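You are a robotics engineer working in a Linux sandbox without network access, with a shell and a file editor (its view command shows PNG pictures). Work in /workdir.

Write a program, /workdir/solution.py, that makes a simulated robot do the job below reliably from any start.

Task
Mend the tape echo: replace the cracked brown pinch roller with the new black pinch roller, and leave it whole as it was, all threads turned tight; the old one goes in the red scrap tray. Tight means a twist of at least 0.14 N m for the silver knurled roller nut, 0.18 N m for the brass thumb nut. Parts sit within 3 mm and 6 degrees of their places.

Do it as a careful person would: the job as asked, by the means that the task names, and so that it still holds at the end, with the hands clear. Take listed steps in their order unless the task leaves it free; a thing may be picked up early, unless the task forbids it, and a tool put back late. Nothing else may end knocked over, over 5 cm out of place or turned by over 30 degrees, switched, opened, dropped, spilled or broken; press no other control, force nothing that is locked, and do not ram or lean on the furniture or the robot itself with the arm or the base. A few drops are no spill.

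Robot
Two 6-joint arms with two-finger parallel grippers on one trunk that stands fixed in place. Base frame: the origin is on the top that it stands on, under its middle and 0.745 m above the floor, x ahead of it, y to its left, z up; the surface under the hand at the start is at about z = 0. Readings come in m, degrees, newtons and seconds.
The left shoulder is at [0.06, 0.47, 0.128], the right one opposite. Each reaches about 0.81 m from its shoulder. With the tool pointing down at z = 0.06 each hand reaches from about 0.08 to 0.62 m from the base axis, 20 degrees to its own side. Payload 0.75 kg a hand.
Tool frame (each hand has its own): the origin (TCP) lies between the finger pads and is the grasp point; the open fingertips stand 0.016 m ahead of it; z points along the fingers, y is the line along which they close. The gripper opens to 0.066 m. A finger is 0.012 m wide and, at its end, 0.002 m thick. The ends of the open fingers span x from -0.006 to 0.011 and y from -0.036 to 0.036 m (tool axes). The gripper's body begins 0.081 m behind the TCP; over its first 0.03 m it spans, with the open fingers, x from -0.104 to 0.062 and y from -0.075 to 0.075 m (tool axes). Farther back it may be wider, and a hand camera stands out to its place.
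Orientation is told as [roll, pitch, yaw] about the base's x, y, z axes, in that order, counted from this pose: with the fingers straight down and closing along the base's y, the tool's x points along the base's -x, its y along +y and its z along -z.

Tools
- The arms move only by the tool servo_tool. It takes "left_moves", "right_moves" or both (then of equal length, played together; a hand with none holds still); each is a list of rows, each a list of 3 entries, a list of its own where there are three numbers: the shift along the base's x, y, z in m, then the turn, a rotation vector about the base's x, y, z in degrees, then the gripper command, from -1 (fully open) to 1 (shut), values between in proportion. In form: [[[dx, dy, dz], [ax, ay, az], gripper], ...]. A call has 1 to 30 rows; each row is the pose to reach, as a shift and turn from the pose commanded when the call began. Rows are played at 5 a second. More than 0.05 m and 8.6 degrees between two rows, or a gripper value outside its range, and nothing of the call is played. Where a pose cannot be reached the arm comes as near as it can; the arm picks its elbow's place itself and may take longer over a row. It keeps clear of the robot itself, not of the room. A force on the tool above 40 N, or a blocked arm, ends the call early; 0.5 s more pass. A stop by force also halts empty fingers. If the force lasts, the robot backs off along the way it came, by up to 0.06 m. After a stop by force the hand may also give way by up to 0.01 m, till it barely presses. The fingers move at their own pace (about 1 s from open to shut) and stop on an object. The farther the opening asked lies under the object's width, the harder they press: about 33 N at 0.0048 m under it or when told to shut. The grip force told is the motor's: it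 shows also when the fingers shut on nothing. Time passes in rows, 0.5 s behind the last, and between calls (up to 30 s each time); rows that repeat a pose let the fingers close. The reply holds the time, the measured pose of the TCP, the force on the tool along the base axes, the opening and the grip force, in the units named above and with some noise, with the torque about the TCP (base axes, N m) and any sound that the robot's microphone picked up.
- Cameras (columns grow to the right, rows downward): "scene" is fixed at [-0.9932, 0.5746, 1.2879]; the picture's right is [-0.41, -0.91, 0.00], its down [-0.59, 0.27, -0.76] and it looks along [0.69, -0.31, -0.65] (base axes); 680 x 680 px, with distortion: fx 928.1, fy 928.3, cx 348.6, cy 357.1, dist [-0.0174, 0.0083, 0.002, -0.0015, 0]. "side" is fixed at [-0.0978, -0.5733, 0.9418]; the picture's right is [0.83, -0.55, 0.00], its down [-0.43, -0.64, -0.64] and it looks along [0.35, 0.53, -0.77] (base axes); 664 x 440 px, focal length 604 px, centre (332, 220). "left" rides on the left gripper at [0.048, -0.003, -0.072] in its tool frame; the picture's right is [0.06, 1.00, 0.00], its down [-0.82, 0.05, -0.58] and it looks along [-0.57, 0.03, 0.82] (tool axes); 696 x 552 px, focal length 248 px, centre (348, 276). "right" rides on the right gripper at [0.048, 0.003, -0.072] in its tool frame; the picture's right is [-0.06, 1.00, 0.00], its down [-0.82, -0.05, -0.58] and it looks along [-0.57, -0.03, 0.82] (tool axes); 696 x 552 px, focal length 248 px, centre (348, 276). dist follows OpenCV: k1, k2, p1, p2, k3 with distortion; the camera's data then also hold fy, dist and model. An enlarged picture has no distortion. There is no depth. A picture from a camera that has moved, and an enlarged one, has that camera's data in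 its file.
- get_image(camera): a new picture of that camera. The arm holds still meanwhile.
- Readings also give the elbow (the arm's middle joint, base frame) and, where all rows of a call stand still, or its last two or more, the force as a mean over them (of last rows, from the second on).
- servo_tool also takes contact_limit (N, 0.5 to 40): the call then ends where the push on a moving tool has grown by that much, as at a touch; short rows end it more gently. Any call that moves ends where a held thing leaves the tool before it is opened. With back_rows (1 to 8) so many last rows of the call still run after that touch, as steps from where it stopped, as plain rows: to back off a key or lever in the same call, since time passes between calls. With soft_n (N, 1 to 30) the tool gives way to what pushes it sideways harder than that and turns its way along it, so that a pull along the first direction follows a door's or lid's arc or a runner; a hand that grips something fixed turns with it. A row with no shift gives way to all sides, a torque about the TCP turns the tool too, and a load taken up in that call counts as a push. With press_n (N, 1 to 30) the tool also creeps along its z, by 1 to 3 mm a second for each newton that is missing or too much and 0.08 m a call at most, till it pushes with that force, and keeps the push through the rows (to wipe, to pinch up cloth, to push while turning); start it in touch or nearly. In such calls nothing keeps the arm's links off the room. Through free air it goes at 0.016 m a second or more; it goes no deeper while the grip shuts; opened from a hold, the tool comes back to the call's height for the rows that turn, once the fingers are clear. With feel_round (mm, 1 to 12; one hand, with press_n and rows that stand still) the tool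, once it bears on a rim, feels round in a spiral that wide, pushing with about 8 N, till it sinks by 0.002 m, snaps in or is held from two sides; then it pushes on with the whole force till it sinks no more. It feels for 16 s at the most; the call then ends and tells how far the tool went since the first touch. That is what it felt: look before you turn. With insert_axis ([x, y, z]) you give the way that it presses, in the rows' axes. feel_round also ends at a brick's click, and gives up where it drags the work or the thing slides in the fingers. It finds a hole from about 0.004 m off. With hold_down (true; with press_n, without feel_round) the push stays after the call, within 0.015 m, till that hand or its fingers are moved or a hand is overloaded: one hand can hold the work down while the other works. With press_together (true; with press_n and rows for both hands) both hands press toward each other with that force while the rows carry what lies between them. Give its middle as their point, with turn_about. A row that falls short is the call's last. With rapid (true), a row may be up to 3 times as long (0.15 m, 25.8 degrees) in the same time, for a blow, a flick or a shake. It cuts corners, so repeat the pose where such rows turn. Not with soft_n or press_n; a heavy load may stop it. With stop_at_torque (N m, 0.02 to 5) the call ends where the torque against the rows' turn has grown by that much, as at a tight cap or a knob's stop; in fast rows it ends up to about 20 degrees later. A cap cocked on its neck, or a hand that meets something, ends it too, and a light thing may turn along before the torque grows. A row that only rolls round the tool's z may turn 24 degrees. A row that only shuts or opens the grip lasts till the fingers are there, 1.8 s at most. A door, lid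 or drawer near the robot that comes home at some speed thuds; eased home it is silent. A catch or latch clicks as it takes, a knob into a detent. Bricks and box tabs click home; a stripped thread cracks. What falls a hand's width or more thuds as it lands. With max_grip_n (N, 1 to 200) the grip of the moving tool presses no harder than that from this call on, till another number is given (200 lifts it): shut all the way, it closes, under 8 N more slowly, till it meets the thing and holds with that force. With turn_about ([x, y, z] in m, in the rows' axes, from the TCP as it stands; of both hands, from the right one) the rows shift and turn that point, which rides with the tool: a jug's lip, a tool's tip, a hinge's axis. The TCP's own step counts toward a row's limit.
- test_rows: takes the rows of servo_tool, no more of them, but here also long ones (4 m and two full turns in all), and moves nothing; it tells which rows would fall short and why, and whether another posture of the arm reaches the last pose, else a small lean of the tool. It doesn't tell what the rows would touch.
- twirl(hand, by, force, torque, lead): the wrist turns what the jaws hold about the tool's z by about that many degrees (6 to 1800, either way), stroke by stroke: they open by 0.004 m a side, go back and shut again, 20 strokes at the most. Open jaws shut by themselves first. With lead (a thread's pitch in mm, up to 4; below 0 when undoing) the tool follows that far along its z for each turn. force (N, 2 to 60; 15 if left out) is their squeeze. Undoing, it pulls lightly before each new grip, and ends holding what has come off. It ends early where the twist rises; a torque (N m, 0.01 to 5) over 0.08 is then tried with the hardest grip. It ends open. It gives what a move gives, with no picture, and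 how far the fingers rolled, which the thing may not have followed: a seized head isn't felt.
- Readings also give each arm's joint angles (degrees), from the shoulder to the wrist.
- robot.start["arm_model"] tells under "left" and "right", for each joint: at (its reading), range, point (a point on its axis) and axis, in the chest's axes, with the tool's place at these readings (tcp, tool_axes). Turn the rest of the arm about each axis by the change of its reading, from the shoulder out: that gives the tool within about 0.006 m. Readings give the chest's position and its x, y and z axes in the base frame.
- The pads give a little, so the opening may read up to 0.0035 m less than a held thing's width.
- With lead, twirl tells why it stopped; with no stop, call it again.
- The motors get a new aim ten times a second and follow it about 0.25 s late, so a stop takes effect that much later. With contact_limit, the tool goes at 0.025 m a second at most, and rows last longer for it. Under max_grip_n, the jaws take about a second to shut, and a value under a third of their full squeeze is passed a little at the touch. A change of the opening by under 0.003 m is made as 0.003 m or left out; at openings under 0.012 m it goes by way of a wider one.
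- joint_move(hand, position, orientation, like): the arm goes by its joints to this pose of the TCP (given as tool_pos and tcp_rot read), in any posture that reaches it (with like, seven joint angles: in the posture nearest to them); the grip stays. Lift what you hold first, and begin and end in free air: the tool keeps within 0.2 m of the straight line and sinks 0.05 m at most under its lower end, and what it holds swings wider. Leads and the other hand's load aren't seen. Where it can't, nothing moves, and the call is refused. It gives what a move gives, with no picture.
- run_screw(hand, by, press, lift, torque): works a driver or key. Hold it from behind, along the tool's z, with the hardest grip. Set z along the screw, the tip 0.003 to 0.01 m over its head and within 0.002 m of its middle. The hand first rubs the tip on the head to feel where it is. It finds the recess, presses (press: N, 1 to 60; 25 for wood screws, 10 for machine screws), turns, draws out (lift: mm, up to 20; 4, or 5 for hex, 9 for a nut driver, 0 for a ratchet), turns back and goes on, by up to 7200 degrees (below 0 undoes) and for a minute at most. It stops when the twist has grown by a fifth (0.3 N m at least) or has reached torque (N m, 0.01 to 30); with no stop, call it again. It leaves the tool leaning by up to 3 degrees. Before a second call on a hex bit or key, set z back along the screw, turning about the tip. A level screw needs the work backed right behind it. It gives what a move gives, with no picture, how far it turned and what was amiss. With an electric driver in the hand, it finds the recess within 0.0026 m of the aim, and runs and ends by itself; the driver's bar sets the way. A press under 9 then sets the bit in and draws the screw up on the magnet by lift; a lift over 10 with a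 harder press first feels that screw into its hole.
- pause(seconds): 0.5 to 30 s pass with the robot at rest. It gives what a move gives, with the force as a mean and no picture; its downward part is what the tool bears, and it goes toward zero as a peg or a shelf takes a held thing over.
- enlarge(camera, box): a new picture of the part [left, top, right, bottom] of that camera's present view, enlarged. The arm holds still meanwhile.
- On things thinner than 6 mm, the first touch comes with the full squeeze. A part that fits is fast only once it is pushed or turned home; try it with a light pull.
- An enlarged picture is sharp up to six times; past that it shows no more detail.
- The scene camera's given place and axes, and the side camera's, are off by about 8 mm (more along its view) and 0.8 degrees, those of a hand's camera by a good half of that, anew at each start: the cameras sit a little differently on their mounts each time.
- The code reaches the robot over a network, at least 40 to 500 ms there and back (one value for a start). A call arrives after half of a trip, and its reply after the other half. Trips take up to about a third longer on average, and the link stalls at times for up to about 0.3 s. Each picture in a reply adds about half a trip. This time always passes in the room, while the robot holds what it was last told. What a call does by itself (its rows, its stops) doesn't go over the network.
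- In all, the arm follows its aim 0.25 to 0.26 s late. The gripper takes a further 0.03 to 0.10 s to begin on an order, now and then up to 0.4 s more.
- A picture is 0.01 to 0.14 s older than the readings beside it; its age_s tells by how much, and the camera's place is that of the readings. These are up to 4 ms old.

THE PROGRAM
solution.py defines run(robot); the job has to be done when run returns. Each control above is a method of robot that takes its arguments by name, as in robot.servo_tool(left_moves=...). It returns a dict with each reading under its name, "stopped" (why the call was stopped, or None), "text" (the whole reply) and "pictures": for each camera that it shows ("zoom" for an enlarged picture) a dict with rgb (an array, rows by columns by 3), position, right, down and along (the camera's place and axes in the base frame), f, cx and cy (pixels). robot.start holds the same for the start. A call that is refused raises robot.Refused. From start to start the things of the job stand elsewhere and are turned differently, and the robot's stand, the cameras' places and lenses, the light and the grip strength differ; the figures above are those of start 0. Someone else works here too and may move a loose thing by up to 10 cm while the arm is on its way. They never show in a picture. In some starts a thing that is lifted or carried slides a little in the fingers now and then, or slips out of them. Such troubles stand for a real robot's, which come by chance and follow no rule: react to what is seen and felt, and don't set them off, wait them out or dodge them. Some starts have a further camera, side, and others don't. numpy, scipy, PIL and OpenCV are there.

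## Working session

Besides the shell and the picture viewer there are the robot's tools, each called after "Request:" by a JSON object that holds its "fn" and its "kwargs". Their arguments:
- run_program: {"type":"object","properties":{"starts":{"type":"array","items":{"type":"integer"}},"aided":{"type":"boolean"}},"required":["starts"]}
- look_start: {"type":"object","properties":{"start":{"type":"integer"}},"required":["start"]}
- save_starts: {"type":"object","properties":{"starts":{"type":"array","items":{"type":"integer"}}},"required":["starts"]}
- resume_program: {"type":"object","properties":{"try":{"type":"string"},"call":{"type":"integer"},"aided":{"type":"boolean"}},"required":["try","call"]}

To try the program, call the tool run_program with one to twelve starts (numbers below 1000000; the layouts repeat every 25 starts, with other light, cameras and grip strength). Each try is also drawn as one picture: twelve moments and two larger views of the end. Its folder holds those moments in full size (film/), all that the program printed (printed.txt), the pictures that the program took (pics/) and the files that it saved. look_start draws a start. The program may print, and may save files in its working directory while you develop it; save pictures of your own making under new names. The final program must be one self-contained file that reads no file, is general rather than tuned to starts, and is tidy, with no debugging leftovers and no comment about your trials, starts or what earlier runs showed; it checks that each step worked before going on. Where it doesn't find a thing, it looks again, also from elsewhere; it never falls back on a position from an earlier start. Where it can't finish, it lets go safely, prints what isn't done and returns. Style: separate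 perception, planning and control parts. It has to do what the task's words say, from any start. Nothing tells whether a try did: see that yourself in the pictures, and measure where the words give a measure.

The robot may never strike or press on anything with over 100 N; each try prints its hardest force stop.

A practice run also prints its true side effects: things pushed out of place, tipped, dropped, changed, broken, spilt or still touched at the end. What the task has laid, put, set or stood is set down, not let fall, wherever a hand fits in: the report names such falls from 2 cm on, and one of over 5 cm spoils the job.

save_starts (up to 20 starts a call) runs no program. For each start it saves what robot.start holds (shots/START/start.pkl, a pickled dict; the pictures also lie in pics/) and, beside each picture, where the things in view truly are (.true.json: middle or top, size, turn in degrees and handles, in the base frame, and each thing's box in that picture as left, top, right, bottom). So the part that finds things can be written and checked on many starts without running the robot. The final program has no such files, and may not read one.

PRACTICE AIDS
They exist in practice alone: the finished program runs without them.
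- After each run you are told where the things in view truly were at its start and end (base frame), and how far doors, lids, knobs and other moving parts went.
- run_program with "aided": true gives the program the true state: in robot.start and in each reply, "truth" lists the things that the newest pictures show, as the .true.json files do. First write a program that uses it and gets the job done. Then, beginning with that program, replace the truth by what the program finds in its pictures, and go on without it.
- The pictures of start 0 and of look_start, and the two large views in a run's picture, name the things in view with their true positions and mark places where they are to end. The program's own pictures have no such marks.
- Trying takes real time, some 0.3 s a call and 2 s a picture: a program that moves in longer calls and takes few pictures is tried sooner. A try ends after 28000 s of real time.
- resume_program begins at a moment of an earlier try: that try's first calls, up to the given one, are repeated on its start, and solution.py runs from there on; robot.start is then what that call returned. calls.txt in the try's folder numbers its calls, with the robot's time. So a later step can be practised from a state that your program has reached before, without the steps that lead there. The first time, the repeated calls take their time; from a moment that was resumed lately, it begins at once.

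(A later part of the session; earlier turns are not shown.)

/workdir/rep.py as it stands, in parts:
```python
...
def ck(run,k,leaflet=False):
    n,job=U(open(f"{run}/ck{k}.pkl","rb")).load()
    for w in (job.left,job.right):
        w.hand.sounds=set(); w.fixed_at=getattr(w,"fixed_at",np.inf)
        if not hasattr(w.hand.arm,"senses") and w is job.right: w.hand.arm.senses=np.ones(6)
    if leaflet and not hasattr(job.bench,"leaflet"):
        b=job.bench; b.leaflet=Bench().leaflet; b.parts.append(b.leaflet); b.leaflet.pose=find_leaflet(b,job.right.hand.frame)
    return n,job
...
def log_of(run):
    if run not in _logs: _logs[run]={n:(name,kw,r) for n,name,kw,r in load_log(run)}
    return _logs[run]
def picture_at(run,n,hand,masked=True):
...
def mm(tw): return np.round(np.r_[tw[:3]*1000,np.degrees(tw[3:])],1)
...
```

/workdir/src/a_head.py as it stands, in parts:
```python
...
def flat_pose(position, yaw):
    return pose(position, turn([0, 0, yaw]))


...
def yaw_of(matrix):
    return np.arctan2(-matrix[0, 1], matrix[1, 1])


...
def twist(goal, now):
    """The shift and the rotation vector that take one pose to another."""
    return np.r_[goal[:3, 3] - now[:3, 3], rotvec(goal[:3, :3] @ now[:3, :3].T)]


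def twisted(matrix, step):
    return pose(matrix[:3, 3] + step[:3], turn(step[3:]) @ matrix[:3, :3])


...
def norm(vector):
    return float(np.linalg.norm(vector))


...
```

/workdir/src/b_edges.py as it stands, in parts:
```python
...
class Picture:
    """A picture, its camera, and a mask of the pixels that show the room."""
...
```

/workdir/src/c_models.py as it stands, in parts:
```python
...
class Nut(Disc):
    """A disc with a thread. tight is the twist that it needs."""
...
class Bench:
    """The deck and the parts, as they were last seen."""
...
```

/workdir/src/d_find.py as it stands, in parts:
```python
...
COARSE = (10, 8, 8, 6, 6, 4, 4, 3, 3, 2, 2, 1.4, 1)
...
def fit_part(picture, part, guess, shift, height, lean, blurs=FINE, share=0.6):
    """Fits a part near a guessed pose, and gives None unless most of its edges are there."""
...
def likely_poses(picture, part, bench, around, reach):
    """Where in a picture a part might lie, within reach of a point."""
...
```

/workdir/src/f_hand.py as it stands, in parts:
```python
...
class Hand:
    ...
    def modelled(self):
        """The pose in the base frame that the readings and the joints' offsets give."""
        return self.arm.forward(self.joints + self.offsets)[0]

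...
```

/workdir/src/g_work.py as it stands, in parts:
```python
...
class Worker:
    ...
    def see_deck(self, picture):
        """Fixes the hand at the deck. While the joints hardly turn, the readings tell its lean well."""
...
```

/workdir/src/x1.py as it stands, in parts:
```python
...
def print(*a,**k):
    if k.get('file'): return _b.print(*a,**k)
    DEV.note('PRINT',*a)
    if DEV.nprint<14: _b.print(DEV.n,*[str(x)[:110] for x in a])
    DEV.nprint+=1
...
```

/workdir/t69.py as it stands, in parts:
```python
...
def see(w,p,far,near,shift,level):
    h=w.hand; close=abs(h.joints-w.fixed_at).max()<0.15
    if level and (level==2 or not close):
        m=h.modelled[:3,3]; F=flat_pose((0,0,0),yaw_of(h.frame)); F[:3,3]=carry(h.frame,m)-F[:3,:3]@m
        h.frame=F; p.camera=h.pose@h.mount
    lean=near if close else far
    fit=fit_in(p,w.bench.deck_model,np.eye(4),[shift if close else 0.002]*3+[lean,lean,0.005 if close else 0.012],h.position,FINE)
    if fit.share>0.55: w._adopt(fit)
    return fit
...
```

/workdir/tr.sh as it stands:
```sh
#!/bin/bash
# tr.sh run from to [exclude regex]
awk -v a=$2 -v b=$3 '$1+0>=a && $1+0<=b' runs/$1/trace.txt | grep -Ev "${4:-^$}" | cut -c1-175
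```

View /workdir/v1.png

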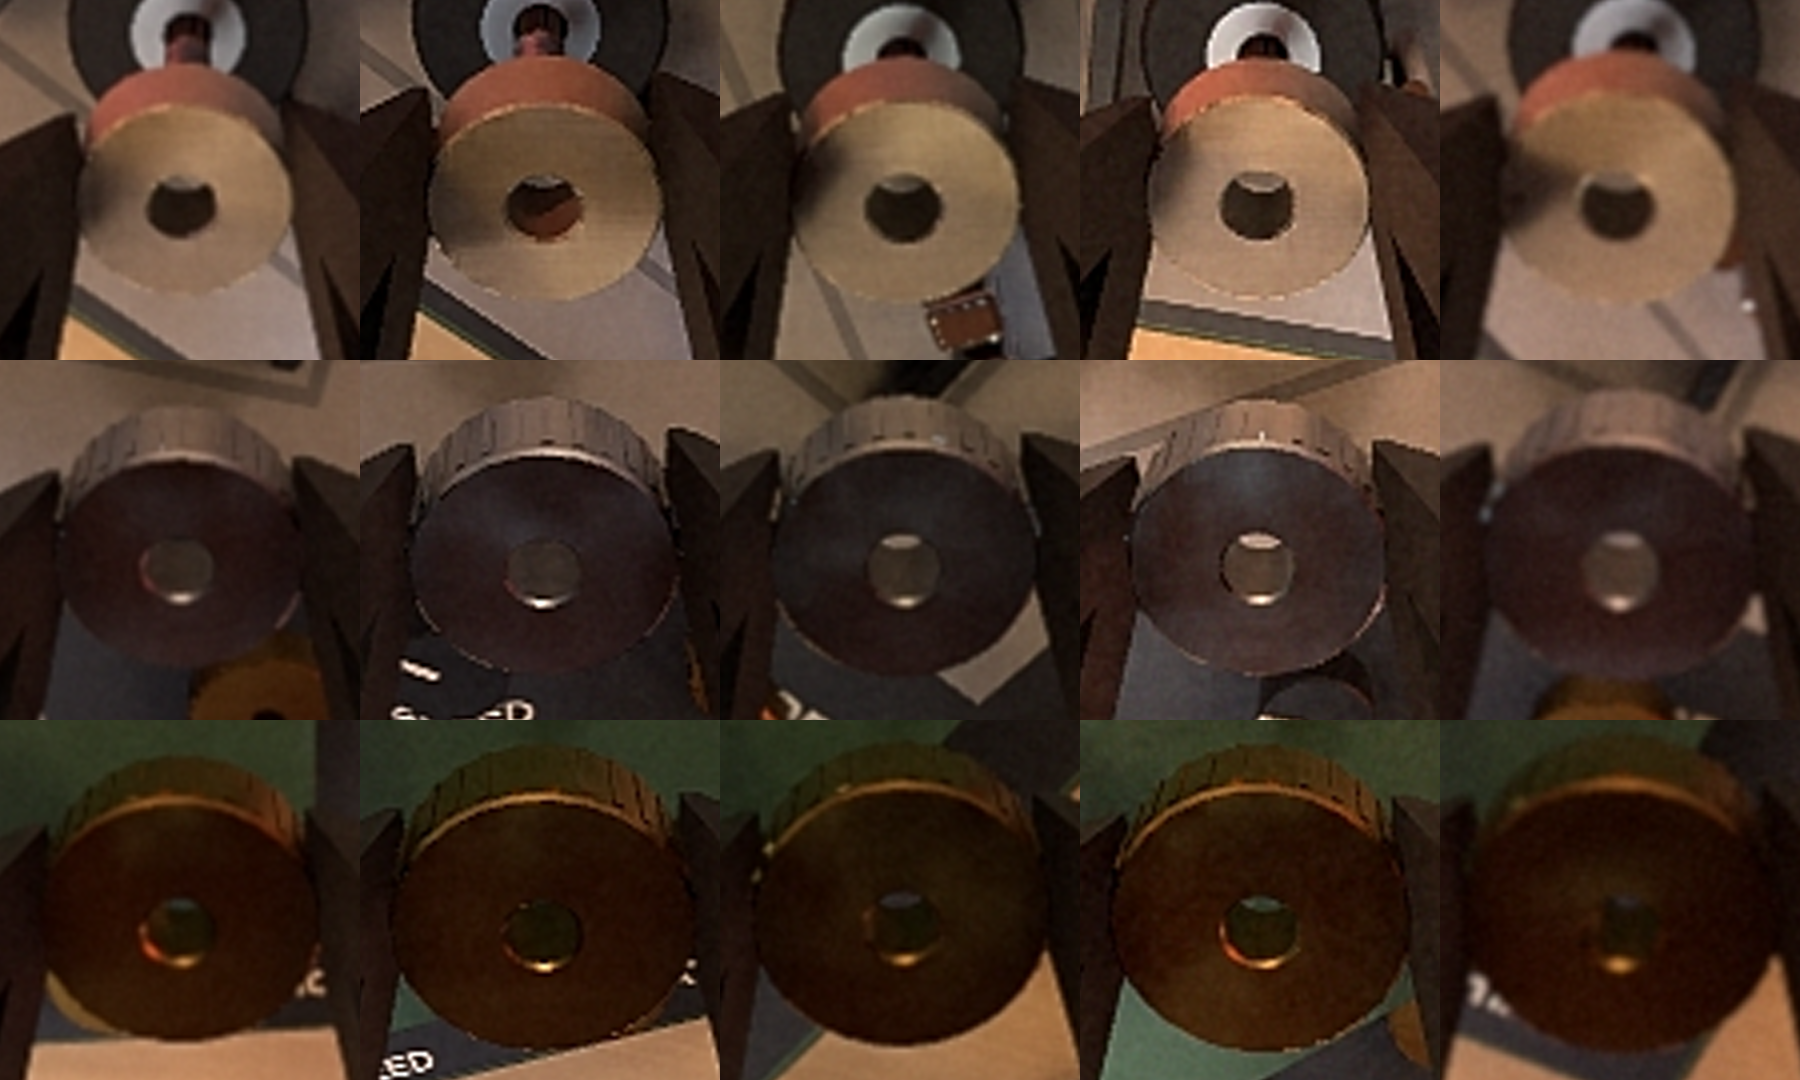

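```bash
cd /workdir && cat > t71.py <<'EOF'
from rep import *
Nut.BORE=0.0035
run='runs/030_start35'; L=log_of(run); job=ck(run,15)[1]; w=job.right; h=w.hand; b=job.bench; b.thumb_nuts[1]=nut=Bench().thumb_nuts[1]; b.parts[1]=nut; nut.pose=None
def scaled(z,s):
    d=dict(rgb=cv2.resize(z.rgb,None,fx=s,fy=s,interpolation=cv2.INTER_AREA),f=z.f*s,cx=(z.centre[0]+.5)*s,cy=(z.centre[1]+.5)*s,position=z.told[:3,3],right=z.told[:3,0],down=z.told[:3,1],along=z.told[:3,2])
    p=Picture(d); p.camera=z.camera; return p
for n in (623,627,631):
  p=picture_at(run,n,h); w.see_deck(p); w.see_deck(p)
  z=picture_at(run,n+1,h)
  g=likely_poses(p,nut,b,h.position,0.3)[0]
  for s in (1,.87,.73,.6):
    f=fit_part(scaled(z,s),nut,g,0.006,0.006,0.2,COARSE,share=0.3); print(n,'%.2f mm/px'%(1e3*norm(g[:3,3]-z.camera[:3,3])/z.f/s),mm(twist(f.place,np.eye(4))),f.matched,round(f.share,2))
EOF
python t71.py; python t69.py "('p',.012,.012,.002,0)" "('p',.008,.008,.002,2)" "('p',.005,.005,.002,2)"; cat a1.txt
```

```text
623 0.33 mm/px [ -85.2 -105.1   65.6   10.1   -2.1   -0.6] 61 0.9
623 0.37 mm/px [ -85.  -105.1   65.7   10.5   -2.7   -0.8] 62 0.91
623 0.45 mm/px [ -84.9 -105.1   65.9   10.2   -3.4   -1. ] 65 0.96
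623 0.54 mm/px [ -84.7 -105.1   67.    10.2   -4.8   -1.4] 65 0.96
627 0.33 mm/px [ -86.2 -107.9   64.6   -5.2    2.8    0. ] 61 0.9
627 0.38 mm/px [ -86.  -107.9   64.4   -5.     2.1    0. ] 65 0.96
627 0.45 mm/px [ -86.3 -108.    64.9   -5.4    3.6   -0. ] 68 1.0
627 0.55 mm/px [ -86.2 -107.9   65.3   -5.2    3.     0. ] 66 0.97
631 0.33 mm/px [ -85.9 -107.9   64.6   -5.1    1.3    0. ] 61 0.9
631 0.38 mm/px [ -86.  -107.7   64.5   -4.2    2.1   -0. ] 64 0.94
631 0.45 mm/px [ -85.1 -106.2   65.     4.7   -3.1    0. ] 68 1.0
631 0.55 mm/px [ -85.  -106.2   65.8    4.7   -4.     0. ] 67 0.99
('p',.012,.012,.002,0) | nominal n35 rms 1.72 med 1.37 max 4.02 | pin n29 rms 0.75 med 0.56 max 1.54 | last n35 rms 1.73 med 1.45 max 3.55 share 0.98 69s
('p',.008,.008,.002,2) | nominal n35 rms 1.02 med 0.79 max 2.81 | pin n30 rms 0.64 med 0.43 max 1.25 | last n35 rms 1.21 med 1.03 max 2.11 share 0.98 69s
('p',.005,.005,.002,2) | nominal n35 rms 0.92 med 0.71 max 2.81 | pin n30 rms 0.59 med 0.48 max 1.16 | last n35 rms 1.00 med 0.81 max 1.76 share 0.98 68s
('p',.012,.012,.002,0) | nominal n35 rms 1.72 med 1.37 max 4.02 | pin n29 rms 0.75 med 0.56 max 1.54 | last n35 rms 1.73 med 1.45 max 3.55 share 0.98 68s
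('p',.008,.008,.002,2) | nominal n35 rms 1.02 med 0.79 max 2.81 | pin n30 rms 0.64 med 0.43 max 1.25 | last n35 rms 1.21 med 1.03 max 2.11 share 0.98 68s
('p',.005,.005,.002,2) | nominal n35 rms 0.92 med 0.71 max 2.81 | pin n30 rms 0.59 med 0.48 max 1.16 | last n35 rms 1.00 med 0.81 max 1.76 share 0.98 68s
```

```bash
cd /workdir && python - <<'EOF'
s=open('t69.py').read()
s=s.replace("""    if level and (level==2 or not close):
        m=h.modelled[:3,3]; F=flat_pose((0,0,0),yaw_of(h.frame));""","""    if level and (level>=2 or not close):
        m=h.modelled[:3,3]; F=flat_pose((0,0,0),yaw_of(h.frame))
        if level==3: F=twisted(F,twist(h.frame,F)*[0,0,0,.5,.5,.5])
        pass;""")
open('t69.py','w').write(s)
EOF
(python t69.py "('p',.008,.008,.002,3)" "('p',.005,.005,.002,3)" "('pft',.008,.008,.002,3)" > a1.txt 2>&1 &) ; python t69.py "('pftm',.008,.008,.002,3)" "('ptm',.012,.012,.002,0)" "('ptm',.008,.008,.002,3)"; sleep 5; cat a1.txt; ./tr.sh 030_start30 845 870 "nudge|zzz" | cut -c1-150 | head -40
```

```text
('pftm',.008,.008,.002,3) | nominal n35 rms 0.81 med 0.52 max 2.07 | pin n30 rms 0.51 med 0.42 max 0.96 | last n35 rms 0.94 med 0.71 max 2.21 share 0.94 90s
('ptm',.012,.012,.002,0) | nominal n35 rms 0.84 med 0.63 max 2.10 | pin n30 rms 0.52 med 0.42 max 0.97 | last n35 rms 0.98 med 0.70 max 2.41 share 0.96 86s
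('ptm',.008,.008,.002,3) | nominal n35 rms 0.82 med 0.57 max 2.08 | pin n30 rms 0.50 med 0.41 max 0.95 | last n35 rms 0.99 med 0.71 max 2.21 share 0.96 85s
('p',.008,.008,.002,3) | nominal n35 rms 1.14 med 0.92 max 3.03 | pin n30 rms 0.67 med 0.48 max 1.31 | last n35 rms 1.35 med 1.19 max 2.59 share 0.98 67s
('p',.005,.005,.002,3) | nominal n35 rms 0.96 med 0.78 max 2.92 | pin n30 rms 0.62 med 0.45 max 1.27 | last n35 rms 1.13 med 0.95 max 2.13 share 0.98 66s
('pft',.008,.008,.002,3) | nominal n35 rms 1.64 med 1.34 max 3.63 | pin n29 rms 0.54 med 0.33 max 1.15 | last n35 rms 1.14 med 0.79 max 3.31 share 0.92 77s
845 1406s    roll q6 -71.0 lead 0.8 r (-1.8 74.0 144.6 y134 l0.6) F[-2, -3, 0] Mz0.03 w25.9 g32
846 1407s    roll q6 -69.7 lead 0.7 r (-1.8 74.0 144.6 y133 l0.6) F[-3, -3, 0] Mz0.01 w25.9 g32
847 1408s    roll q6 -68.5 lead 0.7 r (-1.9 73.9 144.6 y132 l0.6) F[-2, -4, 0] Mz0.01 w25.9 g32
848 1409s    roll q6 -67.5 lead 0.9 r (-1.9 73.9 144.6 y131 l0.6) F[-2, -4, 0] Mz0.04 w25.9 g32
849 1409s    roll q6 -66.2 lead 0.8 r (-1.9 73.9 144.6 y130 l0.6) F[-1, -4, 0] Mz0.06 w25.9 g32
850 1410s    roll q6 -65.2 lead 1.0 r (-1.9 73.9 144.6 y129 l0.6) F[1, 2, 4] Mz0.07 w25.9 g32
851 1411s    roll q6 -63.8 lead 0.9 r (-1.9 74.0 144.5 y127 l0.7) F[-3, -6, -1] Mz0.04 w25.9 g33
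852 1414s   roll q6 -166.1 lead 1.1 r (-2.2 73.1 145.7 y-131 l1.7) F[-3, -5, -2] Mz-0.03 w34.8 g0
853 1414s   fit_in deck [1.0 -0.1 -0.5 -0.1 0.3 0.1] m178 s0.74 d0.2
856 1418s   settle 3 [1.8 -2.4 -8.9 -0.9 -0.9 -0.9]
857 1420s   grip r (-2.1 77.2 153.7 y-130 l1.5) F[-4, -3, -2] Mz-0.03 w25.9 g18
858 1428s   roll q6 163.2 lead 1.8 r (-3.3 78.4 153.4 y-101 l1.6) F[0, 3, 1] Mz0.05 w25.9 g19
858 1428s   stroke 0.917 False
859 1432s   roll q6 -165.6 lead 0.6 r (-1.2 76.3 147.5 y-132 l1.2) F[-1, -2, -2] Mz-0.02 w35.0 g0
860 1432s   fit_in deck [-2.5 -0.7 2.2 0.1 -1.0 0.1] m196 s0.85 d0.2
863 1436s   settle 3 [-0.4 -1.4 -9.3 -0.7 -1.0 -1.0]
864 1438s   grip r (3.1 76.3 154.2 y-132 l1.1) F[0, 0, 0] Mz0.02 w0.0 g26
864 1438s  PRINT Setback: the fingers did not close on the left brass thumb nut
865 1439s  grip r (1.8 76.9 154.2 y-131 l1.2) F[1, 2, 1] Mz0.00 w13.9 g0
866 1441s  >reach_for left brass thumb nut
869 1450s   travel 3 (0.2 75.0 193.8 y60 l0.0) miss 1.1
870 1450s   fit_in deck [-2.0 1.1 -0.2 -0.6 -0.5 0.2] m132 s0.98 d0.3
870 1450s   fit_in left brass thumb nut [-1.2 -0.5 1.3 3.7 -0.4 0.0] m58 s0.84 d0.6
870 1450s   _note left brass thumb nut (-1.0 74.5 125.0 y0 l0.0)
```

```bash
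cd /workdir
./tr.sh 030_start30 812 826 "zzz" | cut -c1-230 | head -24; ./tr.sh 030_start30 852 857 "zzz" | cut -c1-150; python - <<'EOF'
from rep import *
L=log_of('runs/030_start30')
for n in range(800,860):
    name,kw,r=L[n]
    if r['stopped']: print(n,r['stopped'])
EOF
```

```text
812 1364s   roll q6 164.2 lead 0.8 r (-2.5 76.2 147.1 y-101 l0.4) F[-2, 1, 0] Mz0.03 w25.9 g18
812 1364s   stroke 0.913 False
813 1368s   roll q6 -164.3 lead -0.7 r (-0.1 75.1 147.2 y-132 l0.6) F[1, 2, 1] Mz-0.03 w35.0 g0
814 1368s   fit_in deck [0.8 -0.1 -1.0 0.0 0.7 -0.3] m194 s0.82 d0.2
815 1370s   settle 1 [-0.2 0.0 -0.3 0.0 0.0 -0.0]
816 1372s   grip r (-2.2 76.4 146.2 y-132 l0.2) F[-1, -2, 0] Mz-0.04 w26.2 g19
817 1376s   roll q6 164.5 lead 0.4 r (-2.9 76.1 145.1 y-101 l0.3) F[-1, 2, 7] Mz0.07 w26.2 g19
817 1376s   stroke 0.915 False
818 1381s   roll q6 -164.2 lead -0.8 r (0.1 75.9 146.9 y-133 l0.2) F[-2, -4, -2] Mz-0.05 w35.0 g0
819 1381s   fit_in deck [-0.4 0.3 0.3 0.1 -0.2 0.0] m187 s0.80 d0.2
820 1383s   nudge [0.1 0.9 0.1 0.3 -0.3 -0.7] r (0.1 74.2 144.8 y-132 l0.4) F[1, 2, 1] Mz-0.01 w35.0 g0
821 1384s   nudge [0.1 0.3 0.3 0.1 -0.2 -0.1] r (0.1 74.8 144.6 y-133 l0.2) F[1, 3, 1] Mz0.03 w35.3 g0
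821 1384s   settle 2 [0.1 0.3 0.3 0.1 -0.2 -0.1]
822 1386s   grip r (-1.9 75.8 144.7 y-133 l0.2) F[0, 1, -1] Mz-0.03 w26.2 g18
823 1388s   <servo_tool> STOP stopped in row 7 (right hand): the torque grew by the amount asked; the commanded pose is now the measured one 
823 1388s   roll q6 -95.3 lead 0.0 r (-1.4 74.4 144.7 y159 l0.5) F[-1, -2, 0] Mz-0.05 w25.9 g18
823 1388s   stroke 0.191 True
823 1388s   >tighten left brass thumb nut
824 1389s    grip r (-1.4 74.5 144.7 y159 l0.5) F[-1, -3, 0] Mz-0.06 w25.9 g32
825 1390s    roll q6 -95.3 lead 1.2 r (-1.4 74.5 144.7 y159 l0.5) F[-1, -3, 0] Mz0.05 w25.9 g32
826 1391s    roll q6 -93.9 lead 1.0 r (-1.4 74.4 144.6 y157 l0.5) F[1, 1, 5] Mz0.09 w25.9 g32
852 1414s   roll q6 -166.1 lead 1.1 r (-2.2 73.1 145.7 y-131 l1.7) F[-3, -5, -2] Mz-0.03 w34.8 g0
853 1414s   fit_in deck [1.0 -0.1 -0.5 -0.1 0.3 0.1] m178 s0.74 d0.2
856 1418s   settle 3 [1.8 -2.4 -8.9 -0.9 -0.9 -0.9]
857 1420s   grip r (-2.1 77.2 153.7 y-130 l1.5) F[-4, -3, -2] Mz-0.03 w25.9 g18
823 stopped in row 7 (right hand): the torque grew by the amount asked; the commanded pose is now the measured one
```

```bash
cd /workdir && wc -l src/* && cat build.sh && cat src/a_head* src/c_models*
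```

```text
   97 src/a_head.py
  175 src/b_edges.py
  347 src/c_models.py
  138 src/d_find.py
   90 src/dev.py
  169 src/e_plan.py
  397 src/f_hand.py
  480 src/g_work.py
  174 src/h_job.py
    4 src/res.py
   23 src/x1.py
   15 src/x2.py
 2109 total
#!/bin/bash
cd /workdir/src; cat a_head.py b_edges.py c_models.py d_find.py e_plan.py f_hand.py g_work.py h_job.py "$@" > ../solution.py
"""Mend the tape echo: swap its pinch roller and close it up again."""
import re
from copy import copy
from functools import partial

import cv2
import numpy as np
from scipy.optimize import least_squares
from scipy.spatial.transform import Rotation

# ======================================================================
# Geometry
# ======================================================================

FINGERS_DOWN = np.diag([-1.0, 1.0, -1.0])


def pose(position=(0, 0, 0), rotation=None):
    matrix = np.eye(4)
    matrix[:3, 3] = position
    if rotation is not None:
        matrix[:3, :3] = rotation
    return matrix


def turn(rotvec):
    return Rotation.from_rotvec(rotvec).as_matrix()


def rotvec(matrix):
    return Rotation.from_matrix(matrix[:3, :3]).as_rotvec()


def flat_pose(position, yaw):
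    return pose(position, turn([0, 0, yaw]))


def down_pose(position, yaw, pitch=0.0):
    """A tool pose with the fingers down; a pitch swings them back under the camera."""
    return pose(position, turn([0, 0, yaw]) @ turn([0, pitch, 0]) @ FINGERS_DOWN)


def yaw_of(matrix):
    return np.arctan2(-matrix[0, 1], matrix[1, 1])


def levelled(matrix):
    return flat_pose(matrix[:3, 3], yaw_of(matrix))


def lean_of(matrix):
    """The angle between a pose's z axis and the vertical line."""
    return np.arccos(min(1.0, abs(matrix[2, 2])))


def inv(matrix):
    return np.linalg.inv(matrix)


def carry(matrix, points):
    return np.asarray(points, float) @ matrix[:3, :3].T + matrix[:3, 3]


def twist(goal, now):
    """The shift and the rotation vector that take one pose to another."""
    return np.r_[goal[:3, 3] - now[:3, 3], rotvec(goal[:3, :3] @ now[:3, :3].T)]


def twisted(matrix, step):
    return pose(matrix[:3, 3] + step[:3], turn(step[3:]) @ matrix[:3, :3])


def raised(matrix, height):
    return pose(matrix[:3, 3] + [0, 0, height], matrix[:3, :3])


def backed(tool, distance):
    """A tool pose drawn back along the fingers."""
    return tool @ pose((0, 0, -distance))


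def at_height(matrix, height):
    return raised(matrix, height - matrix[2, 3])


def grid(xs, ys, step, z=0.0):
    x, y = np.meshgrid(*[np.arange(low, high + step / 2, step) for low, high in (xs, ys)], indexing="ij")
    return np.stack([x.ravel(), y.ravel(), np.full(x.size, z)], 1)


def norm(vector):
    return float(np.linalg.norm(vector))


def wrap(angle):
    return (angle + np.pi) % (2 * np.pi) - np.pi


# ======================================================================
# Perception: the shapes of the gripper, the deck and the parts
#
# Poses are given in the deck's frame, which lies on the table under the
# middle of the lid, with x pointing away from the knobs.
# ======================================================================

FINGERTIP = 0.016
FULL_OPENING = 0.066
DECK = (-0.109, 0.061, -0.135, 0.135)
DECK_TOP = 0.070
STUDS, STUD_TOP = ((0.0, 0.076), (0.0, -0.076)), 0.1375
SPINDLE, SPINDLE_TOP = (0.0, -0.024), 0.107
CLIPS, CLIP_TOP = ((0.0, 0.046), (0.0, -0.046)), 0.077
KNOBS = ((-0.082, -0.005), (-0.082, 0.045), (-0.082, 0.095))


def finger_edges(eye):
    """The silhouette of the open fingers as their hand's camera sees it, in the tool's frame."""
    one = np.vstack([line((0.0091, 0.00015, 0.0159), (-0.0007, 0.00015, 0.0159), 0.0011, 0.002),
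                     line((-0.0007, 0.00015, 0.0159), (-0.0136, 0.0037, -0.020), 0.0018, 0.002),
                     line((0.0091, 0.0024, 0.0159), (0.0148, 0.0141, -0.012), 0.0015, 0.002)])
    one[:, 1] += FULL_OPENING / 2
    return np.vstack([one, one * [1, -1, 1, 1, -1, 1]])


def pin_edges(eye):
    """The flat tip of a stud or of the spindle."""
    return ring((0, 0, 0), 0.002, 20)


BLADE_TIP = np.array([(0.0091, 0, 0.016), (0.0091, 0.0024, 0.016), (-0.0007, 0, 0.016), (-0.0007, 0.0024, 0.016)])
BLADE_ROOT = np.array([(0.0195, 0.001, -0.035), (0.0195, 0.024, -0.035),
                       (-0.0215, 0.0045, -0.042), (-0.0215, 0.03, -0.042)])


def finger_hulls(opening):
    """Convex bodies in the tool's frame that hide what the fingers and their carriages hide."""
    carriage = np.array([(x, y, z) for x, z in ((0.022, -0.036), (0.024, -0.056), (-0.06, -0.05), (-0.06, -0.075))
                         for y in (0.002, 0.12)])
    return [(body + [0, opening / 2, 0]) * [1, side, 1]
            for body in (np.vstack([BLADE_TIP, BLADE_ROOT]), carriage) for side in (1, -1)]


def gripper_points(opening):
    """Points on those sides of the gripper that could meet something, in the tool's frame."""
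    finger = np.vstack([np.linspace(BLADE_TIP, BLADE_ROOT, 12).reshape(-1, 3),
                        grid((-0.025, 0.022), (0.005, 0.04), 0.012, -0.045)]) + [0, opening / 2, 0]
    return np.vstack([finger, finger * [1, -1, 1], grid((0.04, 0.068), (-0.024, 0.024), 0.012, -0.058),
                      outline(-0.104, 0.062, -0.075, 0.075, -0.081, 0.02, 0)[:, :3]])


WRIST = np.vstack([ring((0, 0, z), 0.045, 12)[:, :3] for z in (-0.14, -0.2)])


class Solid:
    """An upright prism with rounded corners that stands on the origin of its pose."""

    def __init__(self, place, half, height, radius=0.0):
        self.pose, self.half, self.height, self.radius = place, np.array(half, float), height, radius

    @property
    def position(self):
        return self.pose[:3, 3]

    @property
    def extent(self):
        return self.half + self.radius

    @property
    def top(self):
        return carry(self.pose, self.hull())[:, 2].max()

    def hull(self):
        """Points around its foot and its top, in its own frame."""
        rim = outline(-self.half[0], self.half[0], -self.half[1], self.half[1], 0, 0.008, 0)[:, :3] \
            if self.half.any() else ring((0, 0, 0), self.radius, 16)[:, :3]
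        return np.vstack([rim, rim + [0, 0, self.height]])

    def gaps(self, points):
        """How far points lie beside it, and how far above or below it."""
        local = carry(inv(self.pose), points)
        return (np.linalg.norm(np.maximum(abs(local[..., :2]) - self.half, 0), axis=-1) - self.radius,
                abs(local[..., 2] - self.height / 2) - self.height / 2)

    def hides(self, points, eye):
        """Which points have it between them and the eye."""
        points, eye = carry(inv(self.pose), points), carry(inv(self.pose), eye)
        ray = np.where(abs(eye - points) < 1e-9, 1e-9, eye - points)
        a = (np.r_[0.0005 - self.extent, 0] - points) / ray
        b = (np.r_[self.extent, self.height] - 0.0005 - points) / ray
        enter, leave = np.minimum(a, b).max(1), np.maximum(a, b).min(1)
        return (enter < leave) & (leave > 0.004) & (enter < 1)


def column(place, radius, height):
    return Solid(pose((*place, 0)), (0, 0), height, radius)


def block(place, half, height, radius=0.0):
    return Solid(pose((*place, 0)), half, height, radius)


def clearance(points, solids):
    """For each set of points, its least distance from the solids."""
    return np.min([np.maximum(*solid.gaps(points)) for solid in solids], axis=(0, -1))


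def rectangle(half_x, half_y, z, step=0.004):
    return outline(-half_x, half_x, -half_y, half_y, z, step)


# The mast and the arms' bases in the base frame, with the room that the robot keeps around them.
ROBOT_BODY = ([column((0, 0), 0.06, 0.11), column((0, 0), 0.047, 0.7)]
              + [block((0.06, y), (0.054, 0.039), 0.078, 0.056) for y in (-0.47, 0.47)]
              + [column((0.06, y), 0.05, 0.3) for y in (-0.47, 0.47)])

DECK_BODY = block((np.mean(DECK[:2]), 0), (np.ptp(DECK[:2]) / 2, DECK[3]), DECK_TOP)
DECK_FITTINGS = ([column(stud, 0.003, STUD_TOP) for stud in STUDS] + [column(knob, 0.012, 0.088) for knob in KNOBS]
                 + [column(SPINDLE, 0.003, SPINDLE_TOP), block((0, 0.018), (0.005, 0.025), 0.091)]
                 + [block(clip, (0.021, 0.002), CLIP_TOP) for clip in CLIPS])
DECK_RIM = outline(*DECK, DECK_TOP - 0.003)
DECK_PLATE = np.vstack([rectangle(0.0524, 0.0954, DECK_TOP), rectangle(0.0272, 0.053, DECK_TOP)])
DECK_WELL = rectangle(0.0242, 0.0502, DECK_TOP)


class Part(Solid):
    """A thing to be found. Its pose is where it was last seen, home is where it belongs.

    Its mouth is the point at which its pins enter it, and pin_top is how high those stand.
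    """

    SQUEEZE = 32

    def __init__(self, name, home, pin_top, half, height, radius=0.0):
        super().__init__(None if home is None else pose(home), half, height, radius)
        self.name, self.home, self.pin_top = name, self.pose, pin_top
        self.mouth = np.zeros(3)
        self.last_pose = None

    def forget(self):
        """It is no longer where it was seen."""
        if self.pose is not None:
            self.last_pose, self.pose = self.pose, None

    @property
    def on_pins(self):
        return self.home is not None and self.pose is not None and norm((self.pose - self.home)[:2, 3]) < 0.003

    @property
    def at_home(self):
        return self.on_pins and abs(self.pose - self.home)[2, 3] < 0.003 and lean_of(self.pose) < np.radians(3)

    @property
    def perch(self):
        """Its height when it rests on the tips of its pins."""
        return self.pin_top - self.mouth[2]

    def solids(self):
        return [self]

    def has_colour(self, colour):
        return True


class Disc(Part):
    """A nut, the spacer or a roller. Its frame lies in the middle of its lower face."""

    BORE, SQUEEZE = 0.00325, 25

    def __init__(self, name, home, pin_top, radius, height, hub=None, bevel=0.0):
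        super().__init__(name, home, pin_top, (0, 0), height, radius)
        self.width, self.grip_depth = 2 * radius - 0.0017, height - 0.002
        self.face = np.vstack([ring((0, 0, height - bevel), radius, 48)]
                              + [ring((0, 0, height), r, 20) for r in (self.BORE, hub) if r])
        self.foot = ring((0, 0, bevel), radius, 48)

    def model(self, eye):
        sight = eye - self.foot[:, :3]
        facing = (self.foot[:, :2] / self.radius * sight[:, :2]).sum(1) > 0.15 * np.linalg.norm(sight, axis=1)
        return np.vstack([self.face, self.foot[facing]])

    def rests(self):
        """The ways it may lie: flat, or leaning on something."""
        return [np.eye(4)] + [pose((0, 0, 0.003), turn([0.55 * np.cos(a), 0.55 * np.sin(a), 0]))
                              for a in np.radians(np.arange(0, 360, 45))]


class Nut(Disc):
    """A disc with a thread. tight is the twist that it needs."""

    PITCH, TURNS, SQUEEZE = 0.001, 6.4, 32

    def __init__(self, name, home, pin_top, radius, tight):
        super().__init__(name, home, pin_top, radius, 0.011)
        self.tight = tight

    @property
    def on_thread(self):
        return self.on_pins and self.position[2] < self.perch - 0.003

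    @property
    def turns(self):
        """How many turns it is from its seat."""
        return (self.pose - self.home)[2, 3] / self.PITCH

    def undone_by(self, turns):
        """Its pose on the thread so many turns from its seat."""
        return raised(self.home, self.PITCH * np.clip(turns, 0, self.TURNS))


class Box(Part):
    """A part with square corners. Its frame lies in the middle of its lower side."""

    def __init__(self, name, home, pin_top, half, height):
        super().__init__(name, home, pin_top, half, height)
        self.width, self.grip_depth = 2 * half[0] - 0.001, 0.02
        self.face = rectangle(*half, height)
        self.foot = rectangle(*half, 0)
        self.outward = np.cross(self.foot[:, 3:], [0, 0, 1.0])

    def model(self, eye):
        sight = eye - self.foot[:, :3]
        facing = (self.outward * sight).sum(1) > 0.08 * np.linalg.norm(sight, axis=1)
        return np.vstack([self.face, self.foot[facing]])

    def rests(self):
        return [flat_pose((0, 0, 0), yaw) for yaw in np.radians(np.arange(-90, 90, 10))]


class Lid(Box):
    """A box with a handle on top and two holes for the studs."""

    HANDLE, HANDLE_HEIGHT = (0.0065, 0.028), 0.022

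    def __init__(self, name, home, pin_top, half, height):
        super().__init__(name, home, pin_top, half, height)
        self.width, self.grip_depth = 2 * self.HANDLE[1], 0.02
        self.mouth = np.array([0, 0, height - 0.005])
        self.face = np.vstack([self.face] + [ring((*stud, height), 0.004, 10) for stud in STUDS])
        self.handle = Solid(pose((0, 0, height)), self.HANDLE, self.HANDLE_HEIGHT)

    def model(self, eye):
        edges = super().model(eye)
        return edges[~self.handle.hides(edges[:, :3], eye)]

    def solids(self):
        return [self, Solid(self.pose @ self.handle.pose, self.HANDLE, self.HANDLE_HEIGHT)]


class Tray(Box):
    """A red box that is open at the top. The inner edge of its rim is the one that shows best."""

    FLOOR, WALL = 0.004, 0.0025

    def __init__(self, name, half, height):
        super().__init__(name, None, None, half, height)
        self.face = rectangle(*(self.half - self.WALL), height)

    def solids(self):
        x, y = self.half - 0.002
        walls = [((side * x, 0), (0.002, y)) for side in (1, -1)] + [((0, side * y), (x, 0.002)) for side in (1, -1)]
        return [Solid(self.pose @ pose((*place, 0)), half, self.height) for place, half in walls]

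    def holds(self, part):
        return self.gaps(part.position)[0] <= 0 and part.position[2] < self.height

    def has_colour(self, colour):
        red, green, blue = colour
        return red > 1.3 * green and red - green > 2.5 * (green - blue)


class Leaflet(Box):
    """A card that stands on the table and leans back along its x axis. It is only to be kept clear of."""

    LEAN, STEPS = 0.134, 6

    def __init__(self, name, half, height):
        super().__init__(name, None, None, half, height)

    def solids(self):
        """Steps that enclose it, with a margin."""
        shifts = np.arange(self.STEPS) / self.STEPS * self.LEAN / 2
        return [Solid(self.pose @ pose((shift, 0, 0)), self.half + [-shift, 0.015], self.height * (k + 1) / self.STEPS,
                      0.004) for k, shift in enumerate(shifts)]


class Bench:
    """The deck and the parts, as they were last seen."""

    def __init__(self):
        self.thumb_nuts = [Nut(f"{side} brass thumb nut", (*stud, 0.125), STUD_TOP, 0.01385, tight=0.18)
                           for side, stud in zip(("left", "right"), STUDS)]
        self.lid = Lid("lid", (0, 0, DECK_TOP), STUD_TOP, (0.05, 0.0932), 0.055)
        self.cover = Box("head cover", (0, 0, DECK_TOP), CLIP_TOP, (0.024, 0.05), 0.046)
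        self.roller_nut = Nut("silver roller nut", (*SPINDLE, 0.098), SPINDLE_TOP, 0.0123, tight=0.14)
        self.spacer = Disc("spacer", (*SPINDLE, 0.088), SPINDLE_TOP, 0.0109, 0.010)
        self.old_roller, self.new_roller = [
            Disc(f"{age} roller", (*SPINDLE, 0.074), SPINDLE_TOP, 0.016, 0.014, hub=0.0075, bevel=0.0013)
            for age in ("old", "new")]
        self.new_roller.pose = None
        self.tray = Tray("scrap tray", (0.05, 0.06), 0.03)
        self.leaflet = Leaflet("leaflet", (0.0965, 0.21), 0.265)
        self.parts = [*self.thumb_nuts, self.lid, self.cover, self.roller_nut, self.spacer,
                      self.old_roller, self.new_roller, self.tray, self.leaflet]
        self.table = TableMap()

    def solids(self, without=None):
        standing = [part for part in self.parts if part.pose is not None and part is not without]
        return [DECK_BODY] + DECK_FITTINGS + [solid for part in standing for solid in part.solids()]

    def supposing(self, part, place):
        """The bench as it would be with a part laid at a place."""
        bench, laid = copy(self), copy(part)
        laid.pose = place
        bench.parts = [laid if other is part else other for other in self.parts]
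        return bench

    def follow_deck(self, shift):
        """Carries what lies on the table over into the frame of a deck that has been moved."""
        for thing in self.parts + [self.table]:
            if thing.pose is not None and thing.pose[2, 3] < DECK_TOP / 2:
                thing.pose = shift @ thing.pose

    def support(self, places, without=None):
        """The height of the broad surface under each place."""
        height = np.zeros(len(places))
        for solid in self.solids(without):
            if solid.extent.min() > 0.02:
                height = np.where(solid.gaps(places)[0] <= 0, np.maximum(height, solid.top), height)
        return height

    def deck_model(self, eye):
        """The edges of the deck, and of what is fastened on it, that an eye can see."""
        if self.lid.at_home:
            middle = [rectangle(*self.lid.half, DECK_TOP + z) for z in (0, self.lid.height)]
        elif self.cover.at_home:
            middle = [rectangle(*self.cover.half, DECK_TOP + self.cover.height)]
        else:
            middle = [DECK_WELL]
        edges = np.vstack([DECK_RIM, DECK_PLATE, *middle])
        for part in self.parts:
            if part.pose is not None:
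                for solid in part.solids():
                    edges = edges[~solid.hides(edges[:, :3], eye)]
        return edges
```

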